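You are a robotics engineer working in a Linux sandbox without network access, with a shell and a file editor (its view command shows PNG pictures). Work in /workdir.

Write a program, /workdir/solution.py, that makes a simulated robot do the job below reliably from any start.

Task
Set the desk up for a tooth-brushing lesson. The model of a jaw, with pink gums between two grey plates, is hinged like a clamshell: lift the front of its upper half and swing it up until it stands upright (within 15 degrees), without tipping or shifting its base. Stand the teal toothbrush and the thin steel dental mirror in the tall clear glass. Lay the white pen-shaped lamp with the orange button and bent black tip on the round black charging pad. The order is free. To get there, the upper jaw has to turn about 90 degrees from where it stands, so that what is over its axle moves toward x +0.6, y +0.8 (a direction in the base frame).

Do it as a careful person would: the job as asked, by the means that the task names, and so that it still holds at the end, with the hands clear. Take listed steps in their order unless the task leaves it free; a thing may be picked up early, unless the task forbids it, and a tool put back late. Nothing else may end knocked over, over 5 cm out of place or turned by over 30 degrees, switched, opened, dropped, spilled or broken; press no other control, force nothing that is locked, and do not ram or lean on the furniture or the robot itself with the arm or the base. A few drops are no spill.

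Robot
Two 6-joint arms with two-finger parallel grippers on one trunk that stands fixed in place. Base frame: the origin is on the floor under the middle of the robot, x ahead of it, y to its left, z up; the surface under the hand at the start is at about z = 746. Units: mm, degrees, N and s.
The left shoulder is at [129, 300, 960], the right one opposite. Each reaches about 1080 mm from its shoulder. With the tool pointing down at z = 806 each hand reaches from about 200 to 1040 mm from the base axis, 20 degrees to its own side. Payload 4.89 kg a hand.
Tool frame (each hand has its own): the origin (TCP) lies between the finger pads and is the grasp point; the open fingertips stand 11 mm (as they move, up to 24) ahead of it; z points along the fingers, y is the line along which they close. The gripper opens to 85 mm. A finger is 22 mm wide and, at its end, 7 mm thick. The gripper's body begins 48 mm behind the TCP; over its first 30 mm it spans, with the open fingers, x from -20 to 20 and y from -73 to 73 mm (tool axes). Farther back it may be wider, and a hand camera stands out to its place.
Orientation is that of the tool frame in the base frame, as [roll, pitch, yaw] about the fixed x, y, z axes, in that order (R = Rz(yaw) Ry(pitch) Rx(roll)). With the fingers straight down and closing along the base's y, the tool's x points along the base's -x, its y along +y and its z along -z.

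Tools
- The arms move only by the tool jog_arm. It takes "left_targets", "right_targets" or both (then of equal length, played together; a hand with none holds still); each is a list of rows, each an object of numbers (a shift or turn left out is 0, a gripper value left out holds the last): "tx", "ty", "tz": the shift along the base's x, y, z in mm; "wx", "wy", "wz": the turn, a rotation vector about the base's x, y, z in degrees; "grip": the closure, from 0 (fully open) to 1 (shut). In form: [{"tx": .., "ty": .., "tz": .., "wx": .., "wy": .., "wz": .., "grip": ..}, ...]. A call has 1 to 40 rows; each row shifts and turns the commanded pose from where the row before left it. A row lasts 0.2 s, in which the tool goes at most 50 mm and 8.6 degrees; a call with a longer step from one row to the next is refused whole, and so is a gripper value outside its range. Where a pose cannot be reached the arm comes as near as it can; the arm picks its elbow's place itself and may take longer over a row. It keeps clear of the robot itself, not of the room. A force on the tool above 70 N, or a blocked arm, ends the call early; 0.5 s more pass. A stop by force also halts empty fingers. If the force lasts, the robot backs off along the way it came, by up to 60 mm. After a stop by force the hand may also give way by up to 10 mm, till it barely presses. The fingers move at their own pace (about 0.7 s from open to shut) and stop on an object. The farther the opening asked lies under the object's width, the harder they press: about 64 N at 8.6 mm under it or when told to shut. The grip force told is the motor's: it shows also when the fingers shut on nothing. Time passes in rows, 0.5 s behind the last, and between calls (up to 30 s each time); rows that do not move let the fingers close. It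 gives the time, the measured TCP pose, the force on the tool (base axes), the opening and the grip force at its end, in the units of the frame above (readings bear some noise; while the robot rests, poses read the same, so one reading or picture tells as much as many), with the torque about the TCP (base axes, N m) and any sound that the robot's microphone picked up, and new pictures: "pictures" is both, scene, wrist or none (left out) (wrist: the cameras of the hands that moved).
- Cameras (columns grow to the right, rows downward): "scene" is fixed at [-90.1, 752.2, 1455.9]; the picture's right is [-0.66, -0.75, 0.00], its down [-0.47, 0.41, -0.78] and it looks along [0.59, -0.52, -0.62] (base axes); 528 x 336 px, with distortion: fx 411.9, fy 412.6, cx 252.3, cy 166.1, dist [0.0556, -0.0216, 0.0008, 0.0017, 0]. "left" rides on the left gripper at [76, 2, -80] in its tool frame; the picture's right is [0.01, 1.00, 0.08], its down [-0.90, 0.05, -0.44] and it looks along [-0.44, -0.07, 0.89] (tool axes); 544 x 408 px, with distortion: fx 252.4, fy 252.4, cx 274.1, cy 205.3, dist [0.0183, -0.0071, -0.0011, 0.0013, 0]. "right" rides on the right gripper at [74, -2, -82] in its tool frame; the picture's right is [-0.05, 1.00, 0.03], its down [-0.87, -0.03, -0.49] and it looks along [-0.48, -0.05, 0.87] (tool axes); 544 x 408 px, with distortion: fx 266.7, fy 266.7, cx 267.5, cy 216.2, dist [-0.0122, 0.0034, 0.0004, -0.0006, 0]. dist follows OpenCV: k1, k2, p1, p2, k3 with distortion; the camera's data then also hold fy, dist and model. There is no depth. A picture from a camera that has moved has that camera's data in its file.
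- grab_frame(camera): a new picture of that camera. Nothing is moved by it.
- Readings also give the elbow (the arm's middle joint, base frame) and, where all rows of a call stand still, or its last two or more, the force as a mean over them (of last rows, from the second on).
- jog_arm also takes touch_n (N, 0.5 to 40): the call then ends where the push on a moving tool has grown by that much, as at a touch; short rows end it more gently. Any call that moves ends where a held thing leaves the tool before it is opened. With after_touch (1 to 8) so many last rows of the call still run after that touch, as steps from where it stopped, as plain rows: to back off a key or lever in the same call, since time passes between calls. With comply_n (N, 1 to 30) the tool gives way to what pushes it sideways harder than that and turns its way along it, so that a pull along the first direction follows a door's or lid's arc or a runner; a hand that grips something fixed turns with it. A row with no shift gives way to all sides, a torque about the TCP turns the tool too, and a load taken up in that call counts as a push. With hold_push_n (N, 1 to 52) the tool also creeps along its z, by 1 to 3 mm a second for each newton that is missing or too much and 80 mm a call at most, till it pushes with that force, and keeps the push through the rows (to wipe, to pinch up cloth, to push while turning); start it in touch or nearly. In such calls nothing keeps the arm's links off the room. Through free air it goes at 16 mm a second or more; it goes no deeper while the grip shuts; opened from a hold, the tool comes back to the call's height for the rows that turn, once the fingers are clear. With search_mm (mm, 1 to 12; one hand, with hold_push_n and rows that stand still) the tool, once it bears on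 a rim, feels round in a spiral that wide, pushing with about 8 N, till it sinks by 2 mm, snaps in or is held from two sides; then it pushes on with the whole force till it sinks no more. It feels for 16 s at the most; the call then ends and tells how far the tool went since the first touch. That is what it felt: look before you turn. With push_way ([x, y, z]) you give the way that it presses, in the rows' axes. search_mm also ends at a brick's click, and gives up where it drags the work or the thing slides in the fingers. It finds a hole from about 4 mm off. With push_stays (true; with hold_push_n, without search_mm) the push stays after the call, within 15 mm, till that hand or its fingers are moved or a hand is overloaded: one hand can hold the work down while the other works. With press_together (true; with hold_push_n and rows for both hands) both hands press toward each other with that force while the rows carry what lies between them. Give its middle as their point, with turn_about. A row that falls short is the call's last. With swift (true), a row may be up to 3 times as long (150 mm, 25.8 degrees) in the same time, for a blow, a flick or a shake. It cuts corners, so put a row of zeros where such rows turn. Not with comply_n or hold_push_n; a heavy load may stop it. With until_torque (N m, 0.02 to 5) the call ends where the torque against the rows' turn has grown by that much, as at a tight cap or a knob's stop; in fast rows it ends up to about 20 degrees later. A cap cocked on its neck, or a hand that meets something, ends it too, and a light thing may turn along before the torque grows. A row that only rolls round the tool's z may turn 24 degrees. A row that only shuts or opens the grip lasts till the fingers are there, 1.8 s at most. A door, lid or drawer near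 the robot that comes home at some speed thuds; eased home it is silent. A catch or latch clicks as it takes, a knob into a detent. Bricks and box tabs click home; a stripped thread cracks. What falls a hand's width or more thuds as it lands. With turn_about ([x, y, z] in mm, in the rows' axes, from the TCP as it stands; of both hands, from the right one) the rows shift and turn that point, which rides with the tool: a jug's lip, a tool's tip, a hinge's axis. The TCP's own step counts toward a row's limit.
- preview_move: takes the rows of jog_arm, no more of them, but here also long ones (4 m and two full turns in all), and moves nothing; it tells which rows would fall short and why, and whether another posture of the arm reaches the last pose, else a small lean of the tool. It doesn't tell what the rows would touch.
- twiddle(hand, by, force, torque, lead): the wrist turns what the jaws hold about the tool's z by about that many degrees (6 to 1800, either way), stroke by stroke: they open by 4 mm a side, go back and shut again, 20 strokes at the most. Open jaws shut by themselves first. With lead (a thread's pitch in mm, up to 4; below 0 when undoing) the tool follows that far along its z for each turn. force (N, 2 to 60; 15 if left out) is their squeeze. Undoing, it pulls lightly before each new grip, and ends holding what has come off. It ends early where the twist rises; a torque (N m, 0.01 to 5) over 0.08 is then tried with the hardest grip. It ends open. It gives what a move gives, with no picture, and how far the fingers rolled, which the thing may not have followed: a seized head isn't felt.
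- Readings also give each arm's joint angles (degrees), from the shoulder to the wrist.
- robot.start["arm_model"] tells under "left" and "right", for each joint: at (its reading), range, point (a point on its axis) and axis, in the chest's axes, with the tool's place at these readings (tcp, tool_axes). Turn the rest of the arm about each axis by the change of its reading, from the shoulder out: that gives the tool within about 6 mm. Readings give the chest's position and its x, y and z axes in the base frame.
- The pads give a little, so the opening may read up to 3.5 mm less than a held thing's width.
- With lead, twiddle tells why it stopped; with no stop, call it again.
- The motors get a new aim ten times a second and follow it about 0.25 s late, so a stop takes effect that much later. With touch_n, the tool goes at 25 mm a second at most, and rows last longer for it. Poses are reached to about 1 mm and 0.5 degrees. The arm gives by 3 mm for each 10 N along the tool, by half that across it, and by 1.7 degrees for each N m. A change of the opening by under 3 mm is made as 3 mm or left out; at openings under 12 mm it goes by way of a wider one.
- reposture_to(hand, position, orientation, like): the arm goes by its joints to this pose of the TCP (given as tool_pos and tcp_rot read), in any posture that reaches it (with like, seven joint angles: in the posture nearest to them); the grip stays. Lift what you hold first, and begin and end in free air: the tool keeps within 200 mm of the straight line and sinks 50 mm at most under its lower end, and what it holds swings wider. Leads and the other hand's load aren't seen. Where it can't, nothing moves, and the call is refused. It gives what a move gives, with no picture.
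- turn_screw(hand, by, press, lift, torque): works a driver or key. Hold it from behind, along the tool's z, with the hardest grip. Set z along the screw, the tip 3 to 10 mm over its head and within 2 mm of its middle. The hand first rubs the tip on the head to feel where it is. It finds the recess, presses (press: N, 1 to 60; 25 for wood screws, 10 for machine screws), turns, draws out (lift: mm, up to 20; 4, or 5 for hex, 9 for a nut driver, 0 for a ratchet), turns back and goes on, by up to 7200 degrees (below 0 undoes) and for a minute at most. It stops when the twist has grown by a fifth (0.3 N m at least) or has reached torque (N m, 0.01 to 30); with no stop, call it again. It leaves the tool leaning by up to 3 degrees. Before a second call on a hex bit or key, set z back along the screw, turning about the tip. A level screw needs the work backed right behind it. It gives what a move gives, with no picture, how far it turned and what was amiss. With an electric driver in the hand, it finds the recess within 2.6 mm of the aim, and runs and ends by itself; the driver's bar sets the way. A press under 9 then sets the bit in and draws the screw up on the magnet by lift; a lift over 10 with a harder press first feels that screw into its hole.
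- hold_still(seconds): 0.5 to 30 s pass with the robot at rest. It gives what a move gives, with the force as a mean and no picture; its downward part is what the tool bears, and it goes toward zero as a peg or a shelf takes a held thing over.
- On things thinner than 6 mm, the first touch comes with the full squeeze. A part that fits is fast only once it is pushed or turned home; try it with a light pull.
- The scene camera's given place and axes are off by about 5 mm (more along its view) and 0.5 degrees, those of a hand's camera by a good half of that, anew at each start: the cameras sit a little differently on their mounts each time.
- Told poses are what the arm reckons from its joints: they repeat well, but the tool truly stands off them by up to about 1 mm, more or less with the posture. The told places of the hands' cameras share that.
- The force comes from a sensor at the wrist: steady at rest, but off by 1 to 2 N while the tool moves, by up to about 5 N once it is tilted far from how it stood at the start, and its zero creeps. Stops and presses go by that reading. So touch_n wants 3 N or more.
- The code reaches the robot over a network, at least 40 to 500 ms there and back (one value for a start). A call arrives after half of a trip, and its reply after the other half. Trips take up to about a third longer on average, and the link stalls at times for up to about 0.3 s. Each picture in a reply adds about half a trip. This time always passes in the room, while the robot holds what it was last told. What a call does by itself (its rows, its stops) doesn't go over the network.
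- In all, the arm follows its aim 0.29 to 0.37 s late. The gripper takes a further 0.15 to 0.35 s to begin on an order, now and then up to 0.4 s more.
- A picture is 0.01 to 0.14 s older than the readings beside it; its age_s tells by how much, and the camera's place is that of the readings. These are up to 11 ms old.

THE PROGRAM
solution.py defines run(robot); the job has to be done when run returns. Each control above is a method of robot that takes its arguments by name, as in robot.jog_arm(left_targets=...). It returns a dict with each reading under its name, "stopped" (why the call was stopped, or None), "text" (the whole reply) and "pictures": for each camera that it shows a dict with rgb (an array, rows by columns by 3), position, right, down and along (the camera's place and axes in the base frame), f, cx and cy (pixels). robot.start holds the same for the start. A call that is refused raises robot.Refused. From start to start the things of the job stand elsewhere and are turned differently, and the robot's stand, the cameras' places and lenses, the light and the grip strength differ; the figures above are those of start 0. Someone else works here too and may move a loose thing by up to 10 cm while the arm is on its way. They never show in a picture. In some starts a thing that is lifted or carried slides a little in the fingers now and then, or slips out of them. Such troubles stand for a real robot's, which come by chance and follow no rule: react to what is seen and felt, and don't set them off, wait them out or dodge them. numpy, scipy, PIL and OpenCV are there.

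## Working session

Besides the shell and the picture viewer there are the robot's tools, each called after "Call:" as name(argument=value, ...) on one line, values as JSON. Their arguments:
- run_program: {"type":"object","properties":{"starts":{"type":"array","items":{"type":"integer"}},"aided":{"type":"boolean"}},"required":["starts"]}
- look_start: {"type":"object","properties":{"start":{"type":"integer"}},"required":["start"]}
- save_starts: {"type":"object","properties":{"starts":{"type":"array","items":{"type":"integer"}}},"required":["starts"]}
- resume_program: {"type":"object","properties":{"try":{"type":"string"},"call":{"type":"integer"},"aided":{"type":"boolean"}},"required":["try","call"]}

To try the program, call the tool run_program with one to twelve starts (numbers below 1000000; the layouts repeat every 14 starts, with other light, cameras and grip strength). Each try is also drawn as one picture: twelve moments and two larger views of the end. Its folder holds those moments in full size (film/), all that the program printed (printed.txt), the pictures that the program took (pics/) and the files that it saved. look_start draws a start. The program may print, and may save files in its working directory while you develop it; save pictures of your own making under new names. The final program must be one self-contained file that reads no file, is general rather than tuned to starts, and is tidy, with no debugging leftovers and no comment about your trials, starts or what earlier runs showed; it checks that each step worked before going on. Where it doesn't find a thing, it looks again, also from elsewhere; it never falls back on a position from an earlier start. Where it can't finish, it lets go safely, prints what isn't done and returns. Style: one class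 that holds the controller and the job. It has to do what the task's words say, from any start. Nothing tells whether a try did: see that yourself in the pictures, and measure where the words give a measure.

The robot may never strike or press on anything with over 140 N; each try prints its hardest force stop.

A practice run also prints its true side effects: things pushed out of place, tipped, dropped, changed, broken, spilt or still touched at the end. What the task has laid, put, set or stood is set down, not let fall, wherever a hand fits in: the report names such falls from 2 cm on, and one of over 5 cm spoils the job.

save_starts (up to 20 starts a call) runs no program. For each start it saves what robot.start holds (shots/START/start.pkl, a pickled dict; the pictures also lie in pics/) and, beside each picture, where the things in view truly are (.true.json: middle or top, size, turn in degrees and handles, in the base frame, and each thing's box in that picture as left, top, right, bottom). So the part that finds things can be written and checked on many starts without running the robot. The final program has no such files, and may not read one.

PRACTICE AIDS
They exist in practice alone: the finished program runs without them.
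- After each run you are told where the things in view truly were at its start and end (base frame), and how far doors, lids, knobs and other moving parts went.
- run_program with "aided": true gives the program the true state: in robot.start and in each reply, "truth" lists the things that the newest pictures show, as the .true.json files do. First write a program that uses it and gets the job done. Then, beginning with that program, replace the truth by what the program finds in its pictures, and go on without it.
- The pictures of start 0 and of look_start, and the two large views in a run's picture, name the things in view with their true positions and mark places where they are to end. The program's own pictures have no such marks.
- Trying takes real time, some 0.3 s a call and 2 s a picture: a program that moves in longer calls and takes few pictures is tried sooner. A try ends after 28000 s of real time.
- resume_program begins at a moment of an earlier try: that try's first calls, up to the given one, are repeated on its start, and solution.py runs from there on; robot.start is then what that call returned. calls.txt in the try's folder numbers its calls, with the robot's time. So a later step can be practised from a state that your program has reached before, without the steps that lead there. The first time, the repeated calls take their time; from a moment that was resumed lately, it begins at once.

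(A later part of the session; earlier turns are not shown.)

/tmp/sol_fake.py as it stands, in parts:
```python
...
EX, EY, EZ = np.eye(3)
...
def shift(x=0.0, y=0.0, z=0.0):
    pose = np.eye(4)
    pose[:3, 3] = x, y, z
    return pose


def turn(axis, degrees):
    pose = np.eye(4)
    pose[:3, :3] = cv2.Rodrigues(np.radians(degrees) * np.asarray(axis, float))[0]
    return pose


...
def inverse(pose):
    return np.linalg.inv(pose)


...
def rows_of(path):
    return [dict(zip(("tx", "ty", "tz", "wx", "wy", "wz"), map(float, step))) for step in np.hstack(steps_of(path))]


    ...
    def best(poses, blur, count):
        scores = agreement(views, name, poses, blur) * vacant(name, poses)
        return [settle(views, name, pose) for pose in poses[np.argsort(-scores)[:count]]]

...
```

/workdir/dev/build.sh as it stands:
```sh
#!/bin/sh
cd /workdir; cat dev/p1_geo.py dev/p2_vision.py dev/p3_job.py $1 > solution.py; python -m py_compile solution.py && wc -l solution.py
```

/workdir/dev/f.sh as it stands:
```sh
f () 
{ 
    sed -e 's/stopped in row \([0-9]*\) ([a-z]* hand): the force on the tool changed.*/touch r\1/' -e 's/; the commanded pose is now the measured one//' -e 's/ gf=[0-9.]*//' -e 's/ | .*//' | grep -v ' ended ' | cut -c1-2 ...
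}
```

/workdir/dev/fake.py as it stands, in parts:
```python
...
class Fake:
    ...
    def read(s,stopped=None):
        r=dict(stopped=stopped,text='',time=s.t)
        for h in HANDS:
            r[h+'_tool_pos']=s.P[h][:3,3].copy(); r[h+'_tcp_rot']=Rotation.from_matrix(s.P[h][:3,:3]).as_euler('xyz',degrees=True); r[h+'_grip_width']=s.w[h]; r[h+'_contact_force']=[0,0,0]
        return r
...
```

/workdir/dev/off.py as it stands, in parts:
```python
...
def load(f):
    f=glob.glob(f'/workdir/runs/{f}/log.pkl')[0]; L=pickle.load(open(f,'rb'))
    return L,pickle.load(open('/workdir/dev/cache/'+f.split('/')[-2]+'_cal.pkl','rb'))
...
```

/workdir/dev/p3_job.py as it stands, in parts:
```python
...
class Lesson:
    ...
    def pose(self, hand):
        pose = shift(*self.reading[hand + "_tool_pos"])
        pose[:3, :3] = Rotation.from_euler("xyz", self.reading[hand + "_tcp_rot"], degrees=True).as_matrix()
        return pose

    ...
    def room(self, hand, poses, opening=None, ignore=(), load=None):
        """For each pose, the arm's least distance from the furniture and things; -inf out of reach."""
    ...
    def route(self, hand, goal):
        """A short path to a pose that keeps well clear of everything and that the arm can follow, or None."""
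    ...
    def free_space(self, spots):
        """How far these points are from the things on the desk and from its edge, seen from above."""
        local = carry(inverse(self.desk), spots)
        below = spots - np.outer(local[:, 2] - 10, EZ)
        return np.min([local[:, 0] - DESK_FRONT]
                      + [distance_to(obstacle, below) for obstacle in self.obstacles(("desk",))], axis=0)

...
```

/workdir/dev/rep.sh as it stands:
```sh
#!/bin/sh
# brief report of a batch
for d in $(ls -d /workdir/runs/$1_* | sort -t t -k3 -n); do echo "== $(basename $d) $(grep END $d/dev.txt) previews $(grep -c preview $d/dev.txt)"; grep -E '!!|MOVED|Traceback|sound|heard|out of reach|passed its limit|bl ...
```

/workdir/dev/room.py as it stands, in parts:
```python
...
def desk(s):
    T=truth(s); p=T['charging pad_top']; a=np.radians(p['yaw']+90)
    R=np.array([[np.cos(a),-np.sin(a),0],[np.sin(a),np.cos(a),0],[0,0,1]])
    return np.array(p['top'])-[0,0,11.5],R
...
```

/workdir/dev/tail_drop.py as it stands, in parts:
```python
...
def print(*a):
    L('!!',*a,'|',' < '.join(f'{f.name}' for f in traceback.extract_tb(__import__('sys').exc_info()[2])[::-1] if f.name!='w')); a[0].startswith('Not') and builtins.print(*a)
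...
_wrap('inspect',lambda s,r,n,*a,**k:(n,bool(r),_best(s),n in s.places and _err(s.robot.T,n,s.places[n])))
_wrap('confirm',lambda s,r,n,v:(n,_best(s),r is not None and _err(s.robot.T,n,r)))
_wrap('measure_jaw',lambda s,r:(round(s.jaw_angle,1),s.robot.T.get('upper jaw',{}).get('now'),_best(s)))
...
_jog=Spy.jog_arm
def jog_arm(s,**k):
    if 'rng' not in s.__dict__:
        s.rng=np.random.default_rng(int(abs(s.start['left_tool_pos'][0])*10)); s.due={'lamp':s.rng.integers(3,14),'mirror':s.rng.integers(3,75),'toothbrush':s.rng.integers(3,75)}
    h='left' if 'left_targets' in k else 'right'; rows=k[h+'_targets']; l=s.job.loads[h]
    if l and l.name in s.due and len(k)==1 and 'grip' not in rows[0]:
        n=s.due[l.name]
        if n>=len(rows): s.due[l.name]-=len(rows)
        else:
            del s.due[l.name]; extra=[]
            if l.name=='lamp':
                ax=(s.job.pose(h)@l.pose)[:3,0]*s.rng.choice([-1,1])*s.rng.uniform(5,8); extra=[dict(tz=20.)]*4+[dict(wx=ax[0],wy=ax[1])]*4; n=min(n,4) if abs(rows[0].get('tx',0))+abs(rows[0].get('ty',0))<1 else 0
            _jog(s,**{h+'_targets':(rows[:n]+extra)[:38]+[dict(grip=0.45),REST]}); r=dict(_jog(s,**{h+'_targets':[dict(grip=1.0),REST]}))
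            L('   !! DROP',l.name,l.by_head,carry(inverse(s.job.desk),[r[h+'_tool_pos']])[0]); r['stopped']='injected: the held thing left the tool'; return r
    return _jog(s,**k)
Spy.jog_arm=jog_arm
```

```bash
cd /workdir; . dev/f.sh; cat runs/012_start42/dev.txt | f | grep -v 'preview' | head -120
```

```text
[25] t=31.4 p8 survey 
    pad [-0.6  2.4 -0.4 -0.4] 
    tray [  -0.7    0.7   -0.4 -179.5] 
    glass [-0.   0.3 -1.2  0. ] 
    jaw [-0.7  0.3 -1.   0.6] 
    lamp [ 0.2 -0.  -1.4  0.6] 
    toothbrush [ 0.9 -0.3 -0.8  0.5] 
    mirror [-0.6  2.2  1.  -1. ] [('pad', 0.86), ('desk', 0.6), ('tray', 0.61), ('glass', 0.65), ('jaw', 0.75), ('lamp', 0.83), ('toothbrush', 0.75), ('mirror', 0.49)] 4 2210
[31] t=69.7 p10 inspect lamp True [('lamp', 0.88)] [-1.2 -0.2  0.1  0.6]
   MOVED curing light [611.0, 65.0, 757.0] -3.0 -> [556.0, 28.0, 757.0] -2.0 tilt 0 calls 31..34
log error confirm TypeError('<lambda>() takes 4 positional arguments but 5 were given')
!! Setback: the lamp is no longer where it was
[46] t=97.6 p15 inspect lamp True [('lamp', 0.9)] [-0.7  0.4  0.2 -0.1]
log error confirm TypeError('<lambda>() takes 4 positional arguments but 5 were given')
   [50] t=105.0 right ask=42 w=42.4 pos=[510.7, 33.4, 814.1] F=[0.9, 0.0, 0.5]  
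   [53] t=111.2 right ask=nan w=42.4 pos=[510.8, 34.6, 768.0] F=[0.3, 0.5, 0.4] touch r9
   [54] t=113.0 right ask=0 w=24.0 pos=[510.7, 35.1, 769.6] F=[-0.6, 0.1, 6.1]  
   [57] t=118.4 right ask=nan w=46.7 pos=[510.2, 35.2, 892.8] F=[1.6, 0.9, -0.7]  ['heard: thud']
   [58] t=120.1 right ask=0 w=0.0 pos=[510.2, 35.2, 892.8] F=[1.8, 0.9, -0.6]  
   !! DROP lamp False [-13.1 153.9 147.7]
!! Setback: injected: the held thing left the tool
   [59] t=121.6 right ask=12 w=11.9 pos=[510.2, 35.2, 892.8] F=[1.7, 1.1, -1.0]  
[67] t=131.2 p18 inspect lamp True [('lamp', 0.87)] [-0.7  0.1  1.2  0.4]
log error confirm TypeError('<lambda>() takes 4 positional arguments but 5 were given')
   [71] t=143.3 right ask=42 w=41.6 pos=[508.1, 38.5, 814.7] F=[0.1, -0.3, 0.3]  
   [75] t=150.7 right ask=nan w=41.6 pos=[507.4, 38.0, 768.1] F=[1.3, 0.6, 1.3] touch r9
   [76] t=152.4 right ask=0 w=24.0 pos=[507.1, 37.8, 770.1] F=[0.1, 0.1, 1.8]  
   [81] t=164.4 right ask=nan w=24.0 pos=[538.7, -102.7, 781.1] F=[0.2, 0.5, 0.7] touch r13
   [82] t=166.0 right ask=40 w=40.0 pos=[538.7, -102.7, 781.1] F=[0.0, 0.5, 0.5]  
[90] t=176.1 p21 inspect lamp True [('lamp', 0.85)] [-0.2 -0.4  0.1  0.5]
[96] t=184.0 p23 inspect jaw True [('jaw', 0.74)] [-0.1  1.3  0.3  0.7]
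[96] t=184.0 p23 measure_jaw 0.0 -0.0 [('jaw', 0.74)]
[101] t=194.7 p24 confirm jaw [('jaw', 0.54)] [ 2.1  0.3 -0.9 -0.2]
   [102] t=196.4 left ask=73 w=73.2 pos=[430.4, 159.2, 854.8] F=[0.2, 1.5, -0.3]  
   [105] t=203.4 left ask=0 w=58.3 pos=[438.7, 170.4, 806.2] F=[-0.1, 2.5, -0.1]  
   [107] t=213.1 left ask=73 w=73.7 pos=[498.6, 249.6, 877.6] F=[0.7, -1.0, -1.3]  
[115] t=223.4 p26 inspect jaw True [('lower jaw', 0.88)] [ 0.4  0.7  0.  -0.4]
[115] t=223.4 p26 measure_jaw 89.0 89.4 [('lower jaw', 0.88)]
[121] t=230.6 p28 inspect mirror True [('mirror', 0.61)] [-1.7  1.2 -0.6  0.1]
log error confirm TypeError('<lambda>() takes 4 positional arguments but 5 were given')
   [125] t=237.2 left ask=20 w=20.0 pos=[434.3, 551.7, 818.3] F=[0.3, -0.5, 0.3]  
   [129] t=244.1 left ask=nan w=20.0 pos=[433.3, 553.4, 773.6] F=[-0.6, -1.1, 5.3] touch r7
   [130] t=245.8 left ask=0 w=6.8 pos=[433.2, 553.4, 773.8] F=[0.4, 0.0, 1.3]  
   [134] t=252.8 left ask=0 w=0.0 pos=[435.5, 547.0, 822.3] F=[0.1, -0.2, 0.3]  
   !! DROP mirror False [-37.8 670.5  77.2]
!! Setback: injected: the held thing left the tool
   [135] t=254.3 left ask=12 w=11.9 pos=[435.5, 547.0, 822.3] F=[0.2, -0.3, 0.3]  
[143] t=264.4 p31 inspect mirror True [('mirror', 0.44)] [-3.5  0.9  6.5  0.2]
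log error confirm TypeError('<lambda>() takes 4 positional arguments but 5 were given')
   [147] t=270.9 left ask=20 w=20.0 pos=[435.8, 555.4, 818.2] F=[0.6, -0.2, -0.4]  
   [150] t=277.1 left ask=nan w=20.0 pos=[435.5, 558.6, 773.5] F=[0.2, -0.1, 0.9] touch r9
   [151] t=278.8 left ask=0 w=6.8 pos=[435.5, 558.6, 773.7] F=[-0.3, -0.3, 1.5]  
[159] t=298.6 p34 measure_load mirror left [0.46, 0.47] axis [57.2 -0.1  3.8] centre [ 2.2  0.5 15.1] err [-1.7  1.2 -0.8]
   [160] t=300.8 right ask=38 w=38.1 pos=[532.5, 349.8, 900.6] F=[2.4, 2.4, -2.4]  
   [166] t=318.0 right ask=0 w=2.7 pos=[464.6, 371.2, 924.1] F=[2.5, -0.7, -1.2]  
   [167] t=319.8 left ask=38 w=38.1 pos=[465.6, 448.0, 878.4] F=[-0.1, -1.0, 0.3]  
[175] t=336.6 p36 measure_load mirror right [0.47, 0.5] axis [  0.2  -0.5 -57.3] centre [ 0.7 -1.3 83.7] err [0.2 0.6 0.5]
[179] t=338.3 p38 confirm glass [('glass', 0.61)] [-0.3 -0.  -0.7  0. ]
   [184] t=353.4 right ask=nan w=2.7 pos=[623.4, 183.3, 913.0] F=[0.4, 0.7, 1.1] touch r13
DEPTH mirror -0.2 [0.5, 0.61]
   [187] t=355.2 right ask=12 w=11.9 pos=[623.3, 183.3, 912.9] F=[0.2, 0.5, 0.2]  
[197] t=369.8 p42 inspect glass True [('glass', 0.62)] [-0.6  1.1  0.   0. ]
[200] t=373.5 p43 stands_in_glass mirror True [('glass', 0.62), ('standing mirror', 0.41)]
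[206] t=382.8 p45 inspect toothbrush True [('toothbrush', 0.86)] [ 0.7 -0.7  0.   0.4]
log error confirm TypeError('<lambda>() takes 4 positional arguments but 5 were given')
   [210] t=389.6 left ask=28 w=27.5 pos=[414.8, 382.9, 813.5] F=[-0.3, -0.1, 0.2]  
   [213] t=395.6 left ask=nan w=27.5 pos=[414.1, 381.7, 769.2] F=[0.3, -0.6, 0.5] touch r8
   [214] t=397.6 left ask=0 w=11.9 pos=[413.8, 381.9, 770.0] F=[-0.3, -0.7, 1.3]  
[222] t=414.9 p48 measure_load toothbrush left [0.52, 0.5] axis [-57.3   0.2  -0.2] centre [-7.4 -0.2 17.9] err [ 2.3 -1.   1.3]
   [223] t=417.0 right ask=38 w=38.3 pos=[438.4, 352.1, 945.3] F=[4.2, 0.1, -1.3]  
   [228] t=426.6 right ask=0 w=11.9 pos=[465.3, 377.9, 938.2] F=[2.7, 0.6, -1.7]  
   [229] t=428.3 left ask=38 w=38.3 pos=[464.1, 459.5, 881.8] F=[0.4, -1.1, 0.1]  
[237] t=444.7 p50 measure_load toothbrush right [0.72, 0.65] axis [ -0.2  -1.  -57.3] centre [ 0.2  0.1 88.7] err [-1.7 -0.4  0.7]
[241] t=446.4 p52 confirm glass [('glass', 0.59)] [-0.8 -0.1 -0.6  0. ]
   [242] t=448.4 right ask=47 w=46.4 pos=[627.6, 156.6, 1092.0] F=[0.7, 0.6, -0.1]  ['heard: thud']
   [243] t=450.3 right ask=0 w=0.0 pos=[627.6, 156.6, 1092.0] F=[0.7, 0.7, -0.3]  
   !! DROP toothbrush True [115.5 263.3 346.9]
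!! Setback: injected: the held thing left the tool
   [244] t=451.8 right ask=12 w=11.9 pos=[627.6, 156.6, 1092.0] F=[0.6, 0.7, -0.2]  
[260] t=472.5 p56 inspect toothbrush False [('toothbrush', 0.29)] [ 30.2 -67.   -7.9 -71.5]
[294] t=527.6 p66 inspect toothbrush False [('toothbrush', 0.32)] False
[306] t=538.8 p70 inspect toothbrush False [('toothbrush', 0.34)] False
!! Setback: the toothbrush is not to be seen
[312] t=550.3 p72 inspect glass True [('glass', 0.56)] [-0.5 -0.1  0.5  0. ]
[315] t=559.2 p73 stands_in_glass toothbrush True [('glass', 0.56), ('standing toothbrush', 0.72)]
[321] t=571.7 p75 inspect lamp True [('lamp', 0.89)] [-0.  -0.3  0.2  0.4]
END t 577.9 cpu 82 pics 76
```

```bash
cd /workdir; . dev/f.sh; cat runs/012_start45/dev.txt | f | grep -v 'preview' | head -40; dev/rep.sh 012 160 40
```

```text
[27] t=39.6 p8 survey 
    pad [-1.2  3.2  0.4  0.5] 
    tray [  -1.     0.1   -3.9 -179.5] 
    glass [0.2 0.4 0.2 0. ] 
    jaw [-0.4  0.3 -0.4  0.1] 
    lamp [-1.  -0.2  0.1 -0.5] 
    toothbrush [-0.1 -0.7  0.1  0.4] 
    mirror [ 1.2 -1.9  1.8 -0. ] [('pad', 0.9), ('desk', 0.58), ('tray', 0.56), ('glass', 0.6), ('jaw', 0.78), ('lamp', 0.67), ('toothbrush', 0.75), ('mirror', 0.46)] 4 2627
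[33] t=82.2 p10 inspect lamp True [('lamp', 0.92)] [-0.6 -0.3 -0.3 -0.5]
log error confirm TypeError('<lambda>() takes 4 positional arguments but 5 were given')
   [37] t=96.2 right ask=42 w=42.1 pos=[385.0, 5.8, 814.0] F=[-0.2, 0.0, -0.1]  
   [40] t=103.2 right ask=nan w=42.1 pos=[384.5, 6.7, 767.1] F=[-0.4, -0.1, 0.0] touch r10
   [41] t=105.3 right ask=0 w=24.0 pos=[385.0, 6.1, 768.8] F=[-1.0, -1.1, 3.0]  
   [42] t=109.5 right ask=nan w=46.7 pos=[385.1, 6.2, 883.0] F=[0.4, -0.4, -0.4]  ['heard: thud']
   [43] t=111.4 right ask=0 w=0.0 pos=[385.1, 6.2, 883.0] F=[0.4, -0.4, 0.1]  
   !! DROP lamp False [-138.3  179.7  138.1]
!! Setback: injected: the held thing left the tool
   [44] t=113.4 right ask=12 w=11.9 pos=[385.1, 6.2, 883.0] F=[0.4, -0.3, -0.1]  
[58] t=140.1 p15 inspect lamp False [('lamp', 0.32)] [-275.7  125.7  751.9  119.6]
[93] t=215.6 p25 inspect lamp False [('lamp', 0.37)] False
[107] t=236.4 p29 inspect lamp False [('lamp', 0.43)] False
!! Setback: the lamp is not to be seen
[141] t=289.3 p39 inspect lamp False [('lamp', 0.32)] False
[153] t=303.6 p43 inspect lamp False [('lamp', 0.32)] False
!! Setback: the lamp is not to be seen
[187] t=362.4 p53 inspect lamp False [('lamp', 0.36)] False
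[199] t=384.8 p57 inspect lamp False [('lamp', 0.38)] False
!! Setback: the lamp is not to be seen
[235] t=455.1 p67 inspect lamp False [('lamp', 0.3)] False
[249] t=478.0 p71 inspect lamp False [('lamp', 0.32)] False
!! Setback: the lamp is not to be seen
[285] t=545.7 p81 inspect lamp False [('lamp', 0.31)] False
[297] t=567.4 p85 inspect lamp False [('lamp', 0.44)] False
!! Setback: the lamp is not to be seen
[329] t=626.1 p95 inspect lamp False [('lamp', 0.36)] False
[341] t=646.8 p99 inspect lamp False [('lamp', 0.35)] False
!! Setback: the lamp is not to be seen
[375] t=708.6 p109 inspect lamp False [('lamp', 0.39)] False
[387] t=725.1 p113 inspect lamp False [('lamp', 0.41)] False
!! Setback: the lamp is not to be seen
== 012_start42 END t 577.9 cpu 82 pics 76 previews 0
      1    MOVED curing light [611.0, 65.0, 757.0] -3.0 -> [556.0, 28.0, 757.0] -2.0 tilt 0 calls 31..34
      1 !! Setback: the lamp is no longer where it was | confirm < pick < lay_lamp < attempt
      1    [57] t=118.4 right ask=nan w=46.7 gf=0.1 pos=[510.2, 35.2, 892.8] F=[1.6, 0.9, -0.7]  ['heard: thud']
      1    !! DROP lamp False [-13.1 153.9 147.7]
      1 !! Setback: injected: the held thing left the tool | follow < approach < set_down < lay_lamp < attempt
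      1    !! DROP mirror False [-37.8 670.5  77.2]
      1 !! Setback: injected: the held thing left the tool | follow < approach < hand_over < stand < <lambda> < attempt
      1    [242] t=448.4 right ask=47 w=46.4 gf=0.1 pos=[627.6, 156.6, 1092.0] F=[0.7, 0.6, -0.1]  ['heard: thud']
      1    !! DROP toothbrush True [115.5 263.3 346.9]
      1 !! Setback: injected: the held thing left the tool | follow < move < hover_over_glass < lower_into_glass < stand < <lambda> < attempt
      1 !! Setback: the toothbrush is not to be seen | locate < pick < stand < <lambda> < attempt
== 012_start45 END t 2131.9 cpu 253 pics 320 previews 6
      1    [42] t=109.5 right ask=nan w=46.7 gf=0.0 pos=[385.1, 6.2, 883.0] F=[0.4, -0.4, -0.4]  ['heard: thud']
      1    !! DROP lamp False [-138.3  179.7  138.1]
      1 !! Setback: injected: the held thing left the tool | follow < pick < lay_lamp < attempt
      9 !! Setback: the lamp is not to be seen | locate < pick < lay_lamp < attempt
      1 !! Not done: laying the lamp on its pad | 
      1    MOVED toothbrush [492.0, 310.0, 752.0] 136.0 -> [505.0, 254.0, 752.0] 136.0 tilt 0 calls 578..581
      1 !! Setback: the toothbrush is no longer where it was | confirm < pick < stand < <lambda> < attempt
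      1    MOVED mouth mirror [505.0, 40.0, 826.0] 175.0 -> [503.0, 38.0, 827.0] 165.0 tilt 106 calls 635..641
     10 !! Setback: the lamp is not to be seen | locate < lamp_on_pad < keep_lamp < attempt
      1 !! Not done: leaving the lamp on its pad | 
```

```bash
cd /workdir/dev; sed -i "s/_wrap('confirm',lambda s,r,n,v:/_wrap('confirm',lambda s,r,n,v,*a:/" tail_drop.py tail_log.py
python - <<'E'
s=open('tail_drop.py').read()
a=s.index("            if l.name=='lamp':"); b=s.index("            _jog(s,**{h+'_targets':(rows")
s=s[:a]+"""            if l.name=='lamp':
                j=s.job; P=j.pose(h); n=0; best=None
                for sg in (1,-1):
                    for dx in (0,40,80):
                        for dy in (0,-40,40):
                            G=shift(*(j.desk[:3,:3]@(dx,dy,0)))@shift(z=j.desk[2,3]+105-P[2,3])@P@l.pose@turn(EX,sg*62)@inverse(l.pose)
                            v=min(j.room(h,G[None])[0],40)+min(j.free_space(G[None,:3,3])[0],70)
                            if best is None or v>best[0]: best=v,G
                path=j.route(h,best[1]); extra=rows_of(path) if path is not None else []
"""+s[b:]
s=s.replace("'lamp':s.rng.integers(3,14)","'lamp':7")
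open('tail_drop.py','w').write(s)
E
cd ..; dev/build.sh dev/tail_drop.py
```

```text
1558 solution.py
```

Call:
run_program(starts=[47,51,52], aided=true)

```text
start 47: the program ran to its end; ended at 600 s after 292 calls; force stops 0; side effects: none; picture: runs/013_start47/film.png
truly, at the start (base frame, mm): upper jaw middle [485.0, 127.0, 793.0], turned to -0.0 degrees (shut 0.0, open 95.0); toothbrush middle [497.0, 320.0, 753.0], turned 0.0 degrees; tall glass middle [663.0, 136.0, 815.0], turned 176.0 degrees; mouth mirror middle [545.0, 456.0, 753.0], turned 98.0 degrees; curing light middle [482.0, 25.0, 756.0], turned 16.0 degrees; charging pad top [498.0, -212.0, 757.0], turned -96.0 degrees; curing light button middle [480.0, 28.0, 769.0], slid to -0.0 (shut 0.0, open 2.0); charging pad middle [498.0, -212.0, 751.0], turned -96.0 degrees; jaw model middle [492.0, 133.0, 770.0], turned -53.0 degrees
truly, at the end (base frame, mm): upper jaw middle [526.0, 159.0, 842.0], turned to 88.9 degrees (shut 0.0, open 95.0); toothbrush middle [671.0, 135.0, 844.0], turned 61.0 degrees; tall glass middle [663.0, 136.0, 815.0], turned 176.0 degrees; mouth mirror middle [653.0, 135.0, 829.0], turned -113.0 degrees; curing light middle [481.0, -221.0, 768.0], turned -129.0 degrees; charging pad top [498.0, -212.0, 757.0], turned -96.0 degrees; microwave time dial middle [629.0, 751.0, 1062.0], turned to 0.0 degrees (shut 0.0, open 330.0); bath lid middle [472.0, -481.0, 941.0], turned -96.0 degrees; microwave door middle [679.0, 992.0, 1056.0], turned to 0.0 degrees (shut 0.0, open 100.0); curing light button middle [485.0, -222.0, 781.0], slid to -0.0 (shut 0.0, open 2.0); ultrasonic bath middle [472.0, -481.0, 835.0], turned -96.0 degrees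; charging pad middle [498.0, -212.0, 751.0], turned -96.0 degrees; ultrasonic bath timer knob middle [373.0, -505.0, 777.0], turned to 0.0 degrees (shut 0.0, open 270.0)
truly, parts that move: upper jaw turns from 0 (shut) to 95 (open) degrees: -0 at the start, -0 to 88.9 on the way, 88.9 at the end; curing light button slides from 0 (shut) to 2 (open) mm: -0 at the start, -0 to -0 on the way, -0 at the end; microwave start button slides from 0 (shut) to 2 (open) mm: -0 at the start, -0 to -0 on the way, -0 at the end; sterilising start button slides from 0 (shut) to 2 (open) mm: -0 at the start, -0 to -0 on the way, -0 at the end; microwave time dial turns from 0 (shut) to 330 (open) degrees: 0 at the start, 0 to 0 on the way, 0 at the end; mixing time dial turns from -50 (shut) to 50 (open) degrees: -50 at the start, -50 to -50 on the way, -50 at the end; microwave stop button slides from 0 (shut) to 2 (open) mm: -0 at the start, -0 to -0 on the way, -0 at the end; sterilising box drawer slides from 0 (shut) to 125 (open) mm: 0 at the start, 0 to 0 on the way, 0 at the end

start 51: the program ran to its end; ended at 755 s after 364 calls; force stops 0; side effects: cement capsule was pushed out of place; picture: runs/013_start51/film.png
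truly, at the start (base frame, mm): upper jaw middle [463.0, 179.0, 794.0], turned to -0.0 degrees (shut 0.0, open 95.0); toothbrush middle [455.0, 357.0, 754.0], turned 119.0 degrees; tall glass middle [603.0, 32.0, 816.0], turned 166.0 degrees; mouth mirror middle [442.0, 557.0, 754.0], turned 61.0 degrees; curing light middle [413.0, 70.0, 757.0], turned -10.0 degrees; charging pad top [500.0, -151.0, 758.0], turned -89.0 degrees; microwave time dial middle [522.0, 821.0, 1063.0], turned to 0.0 degrees (shut 0.0, open 330.0); microwave start button middle [532.0, 799.0, 955.0], slid to -0.0 (shut 0.0, open 2.0); curing light button middle [412.0, 74.0, 770.0], slid to -0.0 (shut 0.0, open 2.0); microwave stop button middle [531.0, 843.0, 955.0], slid to -0.0 (shut 0.0, open 2.0); charging pad middle [500.0, -151.0, 752.0], turned -89.0 degrees; jaw model middle [470.0, 184.0, 771.0], turned -57.0 degrees; bath lid middle [505.0, -421.0, 942.0], turned -89.0 degrees
truly, at the end (base frame, mm): upper jaw middle [493.0, 205.0, 842.0], turned to 82.6 degrees (shut 0.0, open 95.0); toothbrush middle [607.0, 27.0, 845.0], turned 146.0 degrees; tall glass middle [603.0, 32.0, 816.0], turned 166.0 degrees; mouth mirror middle [597.0, 46.0, 830.0], turned 113.0 degrees; curing light middle [521.0, -154.0, 769.0], turned -1.0 degrees; charging pad top [500.0, -151.0, 758.0], turned -89.0 degrees; bath lid middle [505.0, -421.0, 942.0], turned -89.0 degrees; ultrasonic bath middle [505.0, -421.0, 836.0], turned -89.0 degrees; curing light button middle [520.0, -150.0, 781.0], slid to -0.0 (shut 0.0, open 2.0); cement capsule middle [544.0, 310.0, 753.0], turned -120.0 degrees; cement capsule middle [574.0, 389.0, 753.0], turned -171.0 degrees; cement capsule middle [574.0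, 357.0, 753.0], turned -171.0 degrees; charging pad middle [500.0, -151.0, 752.0], turned -89.0 degrees; mixing time dial middle [696.0, 336.0, 816.0], turned to -50.0 degrees (shut -50.0, open 50.0); sterilising start button middle [744.0, 446.0, 854.0], slid to -0.0 (shut 0.0, open 2.0); cement capsule middle [581.0, 273.0, 753.0], turned -122.0 degrees
truly, parts that move: upper jaw turns from 0 (shut) to 95 (open) degrees: -0 at the start, -0 to 83.9 on the way, 82.6 at the end; microwave time dial turns from 0 (shut) to 330 (open) degrees: 0 at the start, 0 to 0 on the way, 0 at the end; microwave start button slides from 0 (shut) to 2 (open) mm: -0 at the start, -0 to -0 on the way, -0 at the end; curing light button slides from 0 (shut) to 2 (open) mm: -0 at the start, -0 to -0 on the way, -0 at the end; microwave stop button slides from 0 (shut) to 2 (open) mm: -0 at the start, -0 to -0 on the way, -0 at the end; sterilising start button slides from 0 (shut) to 2 (open) mm: -0 at the start, -0 to -0 on the way, -0 at the end; mixing time dial turns from -50 (shut) to 50 (open) degrees: -50 at the start, -50 to -50 on the way, -50 at the end; sterilising box drawer slides from 0 (shut) to 125 (open) mm: 0 at the start, 0 to 0 on the way, 0 at the end

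start 52: the program ran to its end; ended at 458 s after 236 calls; force stops 0; side effects: none; picture: runs/013_start52/film.png
truly, at the start (base frame, mm): upper jaw middle [479.0, 149.0, 790.0], turned to -0.0 degrees (shut 0.0, open 95.0); toothbrush middle [459.0, 280.0, 750.0], turned -52.0 degrees; tall glass middle [656.0, 90.0, 812.0], turned -85.0 degrees; mouth mirror middle [562.0, 492.0, 750.0], turned 58.0 degrees; curing light middle [453.0, -21.0, 753.0], turned -134.0 degrees; charging pad top [487.0, -194.0, 754.0], turned -97.0 degrees; microwave start button middle [638.0, 744.0, 952.0], slid to -0.0 (shut 0.0, open 2.0); curing light button middle [457.0, -23.0, 766.0], slid to -0.0 (shut 0.0, open 2.0); sterilising start button middle [804.0, 368.0, 850.0], slid to -0.0 (shut 0.0, open 2.0); instrument tray middle [529.0, 494.0, 749.0], turned 153.0 degrees; charging pad middle [487.0, -194.0, 748.0], turned -97.0 degrees; cement capsule middle [616.0, 353.0, 749.0], turned -162.0 degrees; jaw model middle [487.0, 145.0, 767.0], turned -122.0 degrees; mixing time dial middle [743.0, 264.0, 812.0], turned to -50.0 degrees (shut -50.0, open 50.0); sterilising box drawer middle [813.0, 462.0, 767.0], slid to 0.0 (shut 0.0, open 125.0); instrument sterilising box middle [865.0, 456.0, 795.0], turned -97.0 degrees
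truly, at the end (base frame, mm): upper jaw middle [524.0, 121.0, 838.0], turned to 89.7 degrees (shut 0.0, open 95.0); toothbrush middle [664.0, 93.0, 841.0], turned -30.0 degrees; tall glass middle [656.0, 90.0, 812.0], turned -85.0 degrees; mouth mirror middle [640.0, 90.0, 826.0], turned -162.0 degrees; curing light middle [500.0, -204.0, 765.0], turned -29.0 degrees; charging pad top [487.0, -194.0, 754.0], turned -97.0 degrees; bath lid middle [458.0, -463.0, 938.0], turned -97.0 degrees; jaw model middle [488.0, 144.0, 767.0], turned -123.0 degrees; cement capsule middle [566.0, 220.0, 749.0], turned 175.0 degrees; cement capsule middle [580.0, 277.0, 749.0], turned 164.0 degrees; ultrasonic bath middle [458.0, -463.0, 832.0], turned -97.0 degrees; cement capsule middle [616.0, 353.0, 749.0], turned -162.0 degrees
truly, parts that move: upper jaw turns from 0 (shut) to 95 (open) degrees: -0 at the start, -0 to 89.7 on the way, 89.7 at the end; microwave start button slides from 0 (shut) to 2 (open) mm: -0 at the start, -0 to -0 on the way, -0 at the end; curing light button slides from 0 (shut) to 2 (open) mm: -0 at the start, -0 to -0 on the way, -0 at the end; sterilising start button slides from 0 (shut) to 2 (open) mm: -0 at the start, -0 to -0 on the way, -0 at the end; mixing time dial turns from -50 (shut) to 50 (open) degrees: -50 at the start, -50 to -50 on the way, -50 at the end; sterilising box drawer slides from 0 (shut) to 125 (open) mm: 0 at the start, 0 to 0 on the way, 0 at the end; mixer start button slides from 0 (shut) to 2 (open) mm: -0 at the start, -0 to -0 on the way, -0 at the end; capsule mixer hood turns from 0 (shut) to 85 (open) degrees: -0 at the start, -0 to -0 on the way, -0 at the end
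```

```bash
cd /workdir; . dev/f.sh; dev/rep.sh 013 170 20; grep ROLL runs/013_*/dev.txt; cat runs/013_start51/dev.txt | f | grep -v 'preview' | sed -n 9,140p | cut -c1-150
```

```text
== 013_start47 END t 599.7 cpu 73 pics 61 previews 0
      1    !! DROP lamp False [-71.9 191.1  99.5]
      1 !! Setback: injected: the held thing left the tool | follow < approach < set_down < lay_lamp < attempt
      1    [154] t=338.1 right ask=nan w=47.2 gf=0.0 pos=[538.2, -32.5, 1002.4] F=[-0.8, 0.6, 0.9]  ['heard: thud']
      1    !! DROP mirror True [ 23.5 180.4 257.5]
      1 !! Setback: injected: the held thing left the tool | follow < approach < hover_over_glass < lower_into_glass < stand < <lambda> < attempt
== 013_start51 END t 754.6 cpu 84 pics 71 previews 0
      1    [42] t=90.0 right ask=nan w=0.0 gf=42.2 pos=[382.1, 77.8, 813.4] F=[0.0, 0.3, -0.2] stopped in row 6 (right hand): the held thing left the tool; the commanded pose is 
      1 !! Setback: stopped in row 6 (right hand): the held thing left the tool; the commanded pose is now the measured one | follow < pick < lay_lamp < attempt
      1    [61] t=127.3 right ask=nan w=46.8 gf=0.0 pos=[423.2, 45.2, 843.8] F=[1.0, -0.5, 1.6]  ['heard: click']
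      1    !! DROP lamp False [-73.7 195.5  97.9]
      1 !! Setback: injected: the held thing left the tool | follow < pick < lay_lamp < attempt
      1    MOVED jaw model [470.0, 184.0, 771.0] -57.0 -> [471.0, 190.0, 771.0] -58.0 tilt 0 calls 54..68
      1    MOVED jaw model [471.0, 190.0, 771.0] -58.0 -> [463.0, 185.0, 771.0] -56.0 tilt 0 calls 127..138
      1    [190] t=402.2 right ask=nan w=46.5 gf=0.1 pos=[592.0, 98.6, 1045.8] F=[-0.1, 0.2, -1.2]  ['heard: thud']
      1    !! DROP mirror True [ 95.7 246.7 299.9]
      1 !! Setback: injected: the held thing left the tool | follow < approach < hover_over_glass < lower_into_glass < stand < <lambda> < attempt
      1    !! DROP toothbrush False [-26.  503.5 104.2]
      1 !! Setback: injected: the held thing left the tool | follow < approach < hand_over < stand < <lambda> < attempt
== 013_start52 END t 457.9 cpu 65 pics 52 previews 0
      1    !! DROP lamp False [-34.  190.8 157.2]
      1 !! Setback: injected: the held thing left the tool | follow < approach < set_down < lay_lamp < attempt
runs/013_start47/dev.txt:ROLL 90
runs/013_start51/dev.txt:ROLL 180
[33] t=71.7 p10 inspect lamp True [('lamp', 0.92)] [-0.7 -1.4  0.2  0.4]
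[36] t=77.2 p11 confirm lamp [('lamp', 0.9)] [-0.7 -1.4  2.3  0.3]
   [37] t=79.3 right ask=42 w=41.9 pos=[381.9, 77.2, 814.3] F=[0.5, -0.4, 0.7]  
   [40] t=86.1 right ask=nan w=41.9 pos=[382.2, 78.1, 768.2] F=[-0.5, -0.4, 0.8] touch r10
   [41] t=88.1 right ask=0 w=23.9 pos=[382.0, 78.3, 769.9] F=[-1.1, 0.5, 4.7]  
   [42] t=90.0 right ask=nan w=0.0 pos=[382.1, 77.8, 813.4] F=[0.0, 0.3, -0.2] stopped in row 6 (right hand): the held thing left the tool 
!! Setback: stopped in row 6 (right hand): the held thing left the tool
   [43] t=91.6 right ask=12 w=12.1 pos=[382.1, 77.9, 813.3] F=[-0.4, 0.1, -0.1]  
[51] t=106.0 p13 inspect lamp True [('lamp', 0.9)] [-0.8 -1.   0.2  0.1]
[54] t=112.4 p14 confirm lamp [('lamp', 0.86)] [-0.5 -0.5  2.5  0.2]
   [55] t=114.6 right ask=42 w=42.5 pos=[381.5, 75.6, 815.8] F=[-0.2, -0.5, 0.8]  
   [58] t=121.2 right ask=nan w=42.5 pos=[382.3, 75.9, 768.2] F=[0.3, 0.7, 0.5] touch r10
   [59] t=123.0 right ask=0 w=23.9 pos=[382.7, 76.3, 770.1] F=[-1.2, -0.3, 4.8]  
   [61] t=127.3 right ask=nan w=46.8 pos=[423.2, 45.2, 843.8] F=[1.0, -0.5, 1.6]  ['heard: click']
   [62] t=129.1 right ask=0 w=0.0 pos=[423.2, 45.2, 843.8] F=[0.9, -0.6, 2.0]  
   !! DROP lamp False [-73.7 195.5  97.9]
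!! Setback: injected: the held thing left the tool
   [63] t=130.7 right ask=12 w=12.1 pos=[423.2, 45.2, 843.8] F=[0.8, -0.4, 2.0]  
   MOVED jaw model [470.0, 184.0, 771.0] -57.0 -> [471.0, 190.0, 771.0] -58.0 tilt 0 calls 54..68
[77] t=153.2 p18 inspect lamp True [('lamp', 0.77)] [-0.1 -8.9  3.4  0.4]
ROLL 180
[80] t=163.9 p19 confirm lamp [('held lamp', 0.8)] [-0.7 -8.5  4.4  0.4]
   [81] t=166.1 right ask=42 w=42.5 pos=[412.1, -30.2, 816.4] F=[-0.1, -0.2, 0.5]  
   [84] t=172.7 right ask=nan w=42.5 pos=[411.9, -29.8, 768.2] F=[-0.1, 0.6, 1.9] touch r9
   [85] t=174.7 right ask=0 w=23.9 pos=[411.9, -30.3, 770.2] F=[-1.3, -1.7, 4.1]  
[92] t=184.5 p21 measure_load lamp right [0.68, 0.6] axis [57.3 -0.3 -1.9] centre [30.  -0.   9.3] err [-1.6  3.8  0.2]
   [93] t=187.1 left ask=38 w=38.4 pos=[518.2, 272.5, 1112.2] F=[0.0, 0.5, 0.1]  
   [98] t=201.9 left ask=0 w=23.9 pos=[398.6, 284.3, 1002.5] F=[2.0, 2.2, 2.6]  
   [99] t=203.5 right ask=38 w=38.4 pos=[442.1, 261.5, 1006.6] F=[0.0, 1.1, -4.4]  
   [109] t=242.3 left ask=nan w=23.9 pos=[443.7, -148.1, 786.5] F=[-0.1, -0.1, 2.0] touch r5
   [110] t=243.9 left ask=40 w=39.7 pos=[443.8, -148.1, 786.5] F=[0.3, -0.3, 0.5]  
[118] t=257.9 p23 inspect lamp True [('lamp', 0.84)] [-1.  -0.1  0.6 -0.3]
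[124] t=266.0 p25 inspect jaw True [('jaw', 0.75)] [-0.5  1.1  0.4  0.3]
[124] t=266.0 p25 measure_jaw 0.0 -0.0 [('jaw', 0.75)]
[127] t=271.1 p26 confirm jaw [('jaw', 0.56)] [-1.1  1.4  0.4 -0. ]
   [128] t=273.1 left ask=73 w=73.2 pos=[419.9, 158.9, 855.7] F=[0.3, -1.3, 1.3]  
   [131] t=279.9 left ask=0 w=58.0 pos=[432.7, 166.3, 806.2] F=[-1.9, -1.5, 3.4]  
   [133] t=289.7 left ask=73 w=73.2 pos=[516.7, 219.4, 878.7] F=[1.6, 0.7, 0.4]  
   MOVED jaw model [471.0, 190.0, 771.0] -58.0 -> [463.0, 185.0, 771.0] -56.0 tilt 0 calls 127..138
[141] t=301.0 p28 inspect jaw True [('lower jaw', 0.86)] [ 0.   0.1  0.5 -0. ]
[141] t=301.0 p28 measure_jaw 49.0 50.0 [('lower jaw', 0.86)]
   [144] t=306.1 left ask=73 w=73.2 pos=[481.1, 196.4, 909.9] F=[0.7, -0.7, 1.0]  
   [147] t=313.6 left ask=0 w=58.0 pos=[457.2, 180.8, 865.4] F=[-0.9, -0.5, 1.1]  
   [149] t=323.4 left ask=73 w=73.2 pos=[507.1, 214.6, 879.8] F=[1.1, 0.5, 0.1]  
[157] t=334.2 p30 inspect jaw True [('lower jaw', 0.84)] [-0.1  0.4  1.   0. ]
[157] t=334.2 p30 measure_jaw 83.0 82.6 [('lower jaw', 0.84)]
[163] t=342.8 p32 inspect mirror True [('mirror', 0.56)] [-2.5 -0.1 -0.4 -0.1]
[166] t=347.8 p33 confirm mirror [('mirror', 0.6)] [-0.9 -0.1  3.4 -0.5]
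   [167] t=350.6 left ask=20 w=20.1 pos=[432.2, 539.6, 819.2] F=[0.1, 0.2, 0.5]  
   [170] t=357.1 left ask=nan w=20.1 pos=[433.7, 541.2, 774.0] F=[0.4, 0.0, 0.1] touch r8
   [171] t=359.3 left ask=0 w=6.8 pos=[433.7, 541.2, 774.2] F=[-0.6, -0.9, 5.8]  
[178] t=378.0 p35 measure_load mirror left [0.55, 0.53] axis [57.3 -0.1 -0.3] centre [17.7  0.4 20.5] err [ 0.1  0.6 -0.9]
   [179] t=380.8 right ask=38 w=38.1 pos=[466.4, 318.3, 926.0] F=[-1.2, -0.5, -1.5]  
   [185] t=392.0 right ask=0 w=2.8 pos=[556.8, 355.3, 933.6] F=[1.7, -2.0, -3.9]  
   [186] t=393.6 left ask=38 w=38.1 pos=[520.1, 433.9, 876.4] F=[0.8, 0.5, 0.9]  
   [190] t=402.2 right ask=nan w=46.5 pos=[592.0, 98.6, 1045.8] F=[-0.1, 0.2, -1.2]  ['heard: thud']
   [191] t=404.2 right ask=0 w=0.0 pos=[592.0, 98.6, 1045.8] F=[-0.1, 0.3, -1.2]  
   !! DROP mirror True [ 95.7 246.7 299.9]
!! Setback: injected: the held thing left the tool
   [192] t=405.8 right ask=12 w=12.1 pos=[592.0, 98.6, 1045.8] F=[0.0, 0.0, -1.1]  
[208] t=435.4 p39 inspect mirror True [('mirror', 0.51)] [-0.8 -0.4  4.9 -0.3]
[211] t=441.8 p40 confirm mirror [('mirror', 0.61)] [-0.5 -0.   5.   0.1]
   [212] t=444.3 left ask=20 w=20.5 pos=[676.0, 68.6, 814.9] F=[0.5, -0.5, -0.2]  
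   [215] t=450.4 left ask=nan w=20.5 pos=[677.0, 68.8, 770.1] F=[0.4, -0.1, 0.7] touch r7
   [216] t=452.2 left ask=0 w=6.8 pos=[676.9, 68.6, 770.2] F=[0.3, -0.4, 0.5]  
[223] t=466.2 p42 measure_load mirror left [0.4, 0.44] axis [-57.3   0.2  -0.4] centre [14.8  0.4 17.7] err [ 3.7 -0.4  0.1]
   [224] t=468.8 right ask=38 w=38.1 pos=[380.2, 62.4, 949.4] F=[-0.3, -1.5, 1.8]  
   [230] t=482.5 right ask=0 w=3.1 pos=[434.9, 24.4, 934.3] F=[-0.9, -0.5, -0.6]  
   [231] t=484.1 left ask=38 w=38.1 pos=[480.9, 64.2, 896.1] F=[1.8, 0.8, 0.7]  
[241] t=501.6 p44 measure_load mirror right [0.53, 0.48] axis [ -1.3  -2.3 -57.2] centre [ 2.   2.1 82.8] err [-0.2  0.3 -1.4]
[245] t=503.9 p46 confirm glass [('glass', 0.79)] [ 0.3 -1.2 -0.1  0. ]
   [250] t=518.9 right ask=nan w=2.8 pos=[594.8, 45.1, 917.9] F=[0.6, -1.4, 1.2] touch r9
DEPTH mirror 4.7 [0.76, 0.77]
   [253] t=521.2 right ask=12 w=12.1 pos=[594.8, 45.2, 917.9] F=[-0.1, -1.6, 0.6]  
[263] t=536.3 p50 inspect glass True [('glass', 0.72)] [-0.1 -1.5  0.5  0. ]
[266] t=540.7 p51 stands_in_glass mirror True [('glass', 0.72), ('standing mirror', 0.42)]
[274] t=558.2 p53 inspect toothbrush True [('toothbrush', 0.87)] [-0.4  0.1 -0.5  0.7]
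[280] t=575.5 p54 confirm toothbrush [('toothbrush', 0.88)] [-0.4  0.1  1.6  0.4]
   [281] t=577.9 left ask=28 w=27.9 pos=[459.6, 348.1, 814.7] F=[0.2, 0.2, 0.3]  
   [284] t=584.4 left ask=nan w=27.9 pos=[460.8, 347.6, 769.6] F=[0.5, -0.3, 0.8] touch r9
   [285] t=586.4 left ask=0 w=12.1 pos=[460.1, 347.5, 770.4] F=[-2.5, -0.4, 4.4]  
   [289] t=596.4 left ask=0 w=0.0 pos=[466.9, 353.7, 850.1] F=[0.5, 0.5, 0.0]  
   !! DROP toothbrush False [-26.  503.5 104.2]
!! Setback: injected: the held thing left the tool
   [290] t=598.0 left ask=12 w=12.1 pos=[466.9, 353.7, 850.1] F=[0.4, 0.4, 0.1]  
[298] t=608.9 p56 inspect toothbrush True [('toothbrush', 0.7)] [-0.3 -2.7  2.2 -0.9]
[301] t=617.8 p57 confirm toothbrush [('toothbrush', 0.66)] [ 0.6 -1.6 -3.8 -0. ]
   [302] t=620.1 left ask=28 w=27.9 pos=[466.7, 323.7, 814.8] F=[0.7, 0.0, 0.6]  
   [306] t=627.5 left ask=nan w=27.9 pos=[465.6, 323.8, 770.0] F=[-0.4, -0.4, 1.0] touch r8
   [307] t=629.5 left ask=0 w=10.8 pos=[465.5, 323.7, 770.5] F=[0.4, -0.6, 0.2]  
[315] t=648.9 p59 measure_load toothbrush left [0.55, 0.49] axis [-57.3  -0.   -2.2] centre [-8.7  0.2 17.9] err [-0.4 -1.8 -0.1]
   [316] t=651.7 right ask=38 w=37.5 pos=[530.5, 279.7, 962.1] F=[2.6, 0.1, -4.2]  
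   [321] t=667.0 right ask=0 w=14.9 pos=[473.2, 283.7, 945.3] F=[2.5, -1.1, -2.8]  
   [322] t=668.6 left ask=38 w=38.4 pos=[473.5, 363.7, 885.8] F=[0.9, 1.3, 0.7]  
[330] t=686.5 p61 measure_load toothbrush right [0.61, 0.55] axis [  4.6  -1.  -57.1] centre [-6.6 -0.9 94.7] err [-0.2 -1.4  3.5]
[336] t=692.8 p63 confirm glass [('glass', 0.72)] [ 0.7 -0.9  1.7  0. ]
   [341] t=709.4 right ask=nan w=14.9 pos=[611.3, 16.2, 937.1] F=[0.3, -0.1, -0.1] touch r16
DEPTH toothbrush -3.1 [0.71, 0.5]
   [344] t=711.7 right ask=24 w=24.5 pos=[611.3, 16.3, 937.1] F=[0.2, -0.3, -0.4]  
[353] t=729.5 p67 inspect glass True [('glass', 0.68)] [ 0.1 -0.9 -0.1  0. ]
[356] t=739.4 p68 stands_in_glass toothbrush True [('glass', 0.68), ('standing toothbrush', 0.68)]
[362] t=750.5 p70 inspect lamp True [('lamp', 0.86)] [-0.8 -0.5 -1.2 -0.3]
END t 754.6 cpu 84 pics 71
```

```bash
cd /workdir; python - <<'E'
import pickle
log=pickle.load(open('runs/013_start51/log.pkl','rb'))
for i,e in enumerate(log):
    if 'upper jaw' in e['fresh'] and 22<i<32: print(i,e['n'],e['T']['upper jaw'],e['T']['jaw model'])
E
ls runs/013_start51 runs/013_start51/film; ls runs/013_start51/pics | head -5; sed -n 128,136p runs/013_start51/calls.txt | cut -c1-400
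```

```text
23 118 {'name': 'upper jaw', 'centre': [463.0, 185.0, 794.0], 'handles': [[441.0, 172.0, 820.0]], 'moves': 'turns', 'axis': [-0.53, 0.85, 0.0], 'pivot': [506.0, 211.0, 792.0], 'now': -0.0, 'shut_open': [0.0, 95.0]} {'name': 'jaw model', 'centre': [471.0, 190.0, 771.0], 'size': [84.0, 101.0, 50.0], 'yaw': -58.0, 'tilt': 0, 'foot_top_z': [746.0, 796.0]}
24 121 {'name': 'upper jaw', 'centre': [463.0, 185.0, 794.0], 'handles': [[441.0, 172.0, 820.0]], 'moves': 'turns', 'axis': [-0.53, 0.85, 0.0], 'pivot': [506.0, 211.0, 792.0], 'now': -0.0, 'shut_open': [0.0, 95.0]} {'name': 'jaw model', 'centre': [471.0, 190.0, 771.0], 'size': [84.0, 101.0, 50.0], 'yaw': -58.0, 'tilt': 0, 'foot_top_z': [746.0, 796.0]}
25 124 {'name': 'upper jaw', 'centre': [463.0, 185.0, 794.0], 'handles': [[441.0, 172.0, 820.0]], 'moves': 'turns', 'axis': [-0.53, 0.85, 0.0], 'pivot': [506.0, 211.0, 792.0], 'now': -0.0, 'shut_open': [0.0, 95.0]} {'name': 'jaw model', 'centre': [471.0, 190.0, 771.0], 'size': [84.0, 101.0, 50.0], 'yaw': -58.0, 'tilt': 0, 'foot_top_z': [746.0, 796.0]}
26 127 {'name': 'upper jaw', 'centre': [463.0, 185.0, 794.0], 'handles': [[441.0, 172.0, 820.0]], 'moves': 'turns', 'axis': [-0.53, 0.85, 0.0], 'pivot': [506.0, 211.0, 792.0], 'now': -0.0, 'shut_open': [0.0, 95.0]} {'name': 'jaw model', 'centre': [471.0, 190.0, 771.0], 'size': [84.0, 101.0, 50.0], 'yaw': -58.0, 'tilt': 0, 'foot_top_z': [746.0, 796.0]}
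27 138 {'name': 'upper jaw', 'centre': [472.0, 190.0, 832.0], 'handles': [[475.0, 192.0, 868.0]], 'moves': 'turns', 'axis': [-0.56, 0.83, 0.0], 'pivot': [498.0, 208.0, 792.0], 'now': 50.0, 'shut_open': [0.0, 95.0]} {'name': 'jaw model', 'centre': [463.0, 185.0, 771.0], 'size': [84.0, 101.0, 50.0], 'yaw': -56.0, 'tilt': 0, 'foot_top_z': [746.0, 796.0]}
28 141 {'name': 'upper jaw', 'centre': [472.0, 190.0, 832.0], 'handles': [[475.0, 192.0, 868.0]], 'moves': 'turns', 'axis': [-0.56, 0.83, 0.0], 'pivot': [498.0, 208.0, 792.0], 'now': 50.0, 'shut_open': [0.0, 95.0]} {'name': 'jaw model', 'centre': [463.0, 185.0, 771.0], 'size': [84.0, 101.0, 50.0], 'yaw': -56.0, 'tilt': 0, 'foot_top_z': [746.0, 796.0]}
29 154 {'name': 'upper jaw', 'centre': [493.0, 205.0, 842.0], 'handles': [[512.0, 218.0, 871.0]], 'moves': 'turns', 'axis': [-0.56, 0.83, 0.0], 'pivot': [497.0, 207.0, 792.0], 'now': 82.6, 'shut_open': [0.0, 95.0]} {'name': 'jaw model', 'centre': [463.0, 184.0, 771.0], 'size': [84.0, 101.0, 50.0], 'yaw': -56.0, 'tilt': 0, 'foot_top_z': [746.0, 796.0]}
30 157 {'name': 'upper jaw', 'centre': [493.0, 205.0, 842.0], 'handles': [[512.0, 218.0, 871.0]], 'moves': 'turns', 'axis': [-0.56, 0.83, 0.0], 'pivot': [497.0, 207.0, 792.0], 'now': 82.6, 'shut_open': [0.0, 95.0]} {'name': 'jaw model', 'centre': [463.0, 184.0, 771.0], 'size': [84.0, 101.0, 50.0], 'yaw': -56.0, 'tilt': 0, 'foot_top_z': [746.0, 796.0]}
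31 160 {'name': 'upper jaw', 'centre': [493.0, 205.0, 842.0], 'handles': [[512.0, 218.0, 871.0]], 'moves': 'turns', 'axis': [-0.56, 0.83, 0.0], 'pivot': [497.0, 207.0, 792.0], 'now': 82.6, 'shut_open': [0.0, 95.0]} {'name': 'jaw model', 'centre': [463.0, 184.0, 771.0], 'size': [84.0, 101.0, 50.0], 'yaw': -56.0, 'tilt': 0, 'foot_top_z': [746.0, 796.0]}
runs/013_start51:
calls.txt
dev.txt
film
film.png
log.pkl
pics
printed.txt
solution.py

runs/013_start51/film:
00_0s.png
01_22s.png
02_72s.png
03_112s.png
04_144s.png
05_182s.png
06_230s.png
07_288s.png
08_359s.png
09_492s.png
10_609s.png
11_755s.png
000_left.json
000_left.png
000_right.json
000_right.png
000_scene.json
128 273.1 s jog_arm
129 276.7 s jog_arm
130 277.9 s jog_arm
131 279.9 s jog_arm
132 288.1 s jog_arm
133 289.7 s jog_arm
134 292.1 s jog_arm
135 293.8 s jog_arm
136 294.1 s preview_move
```

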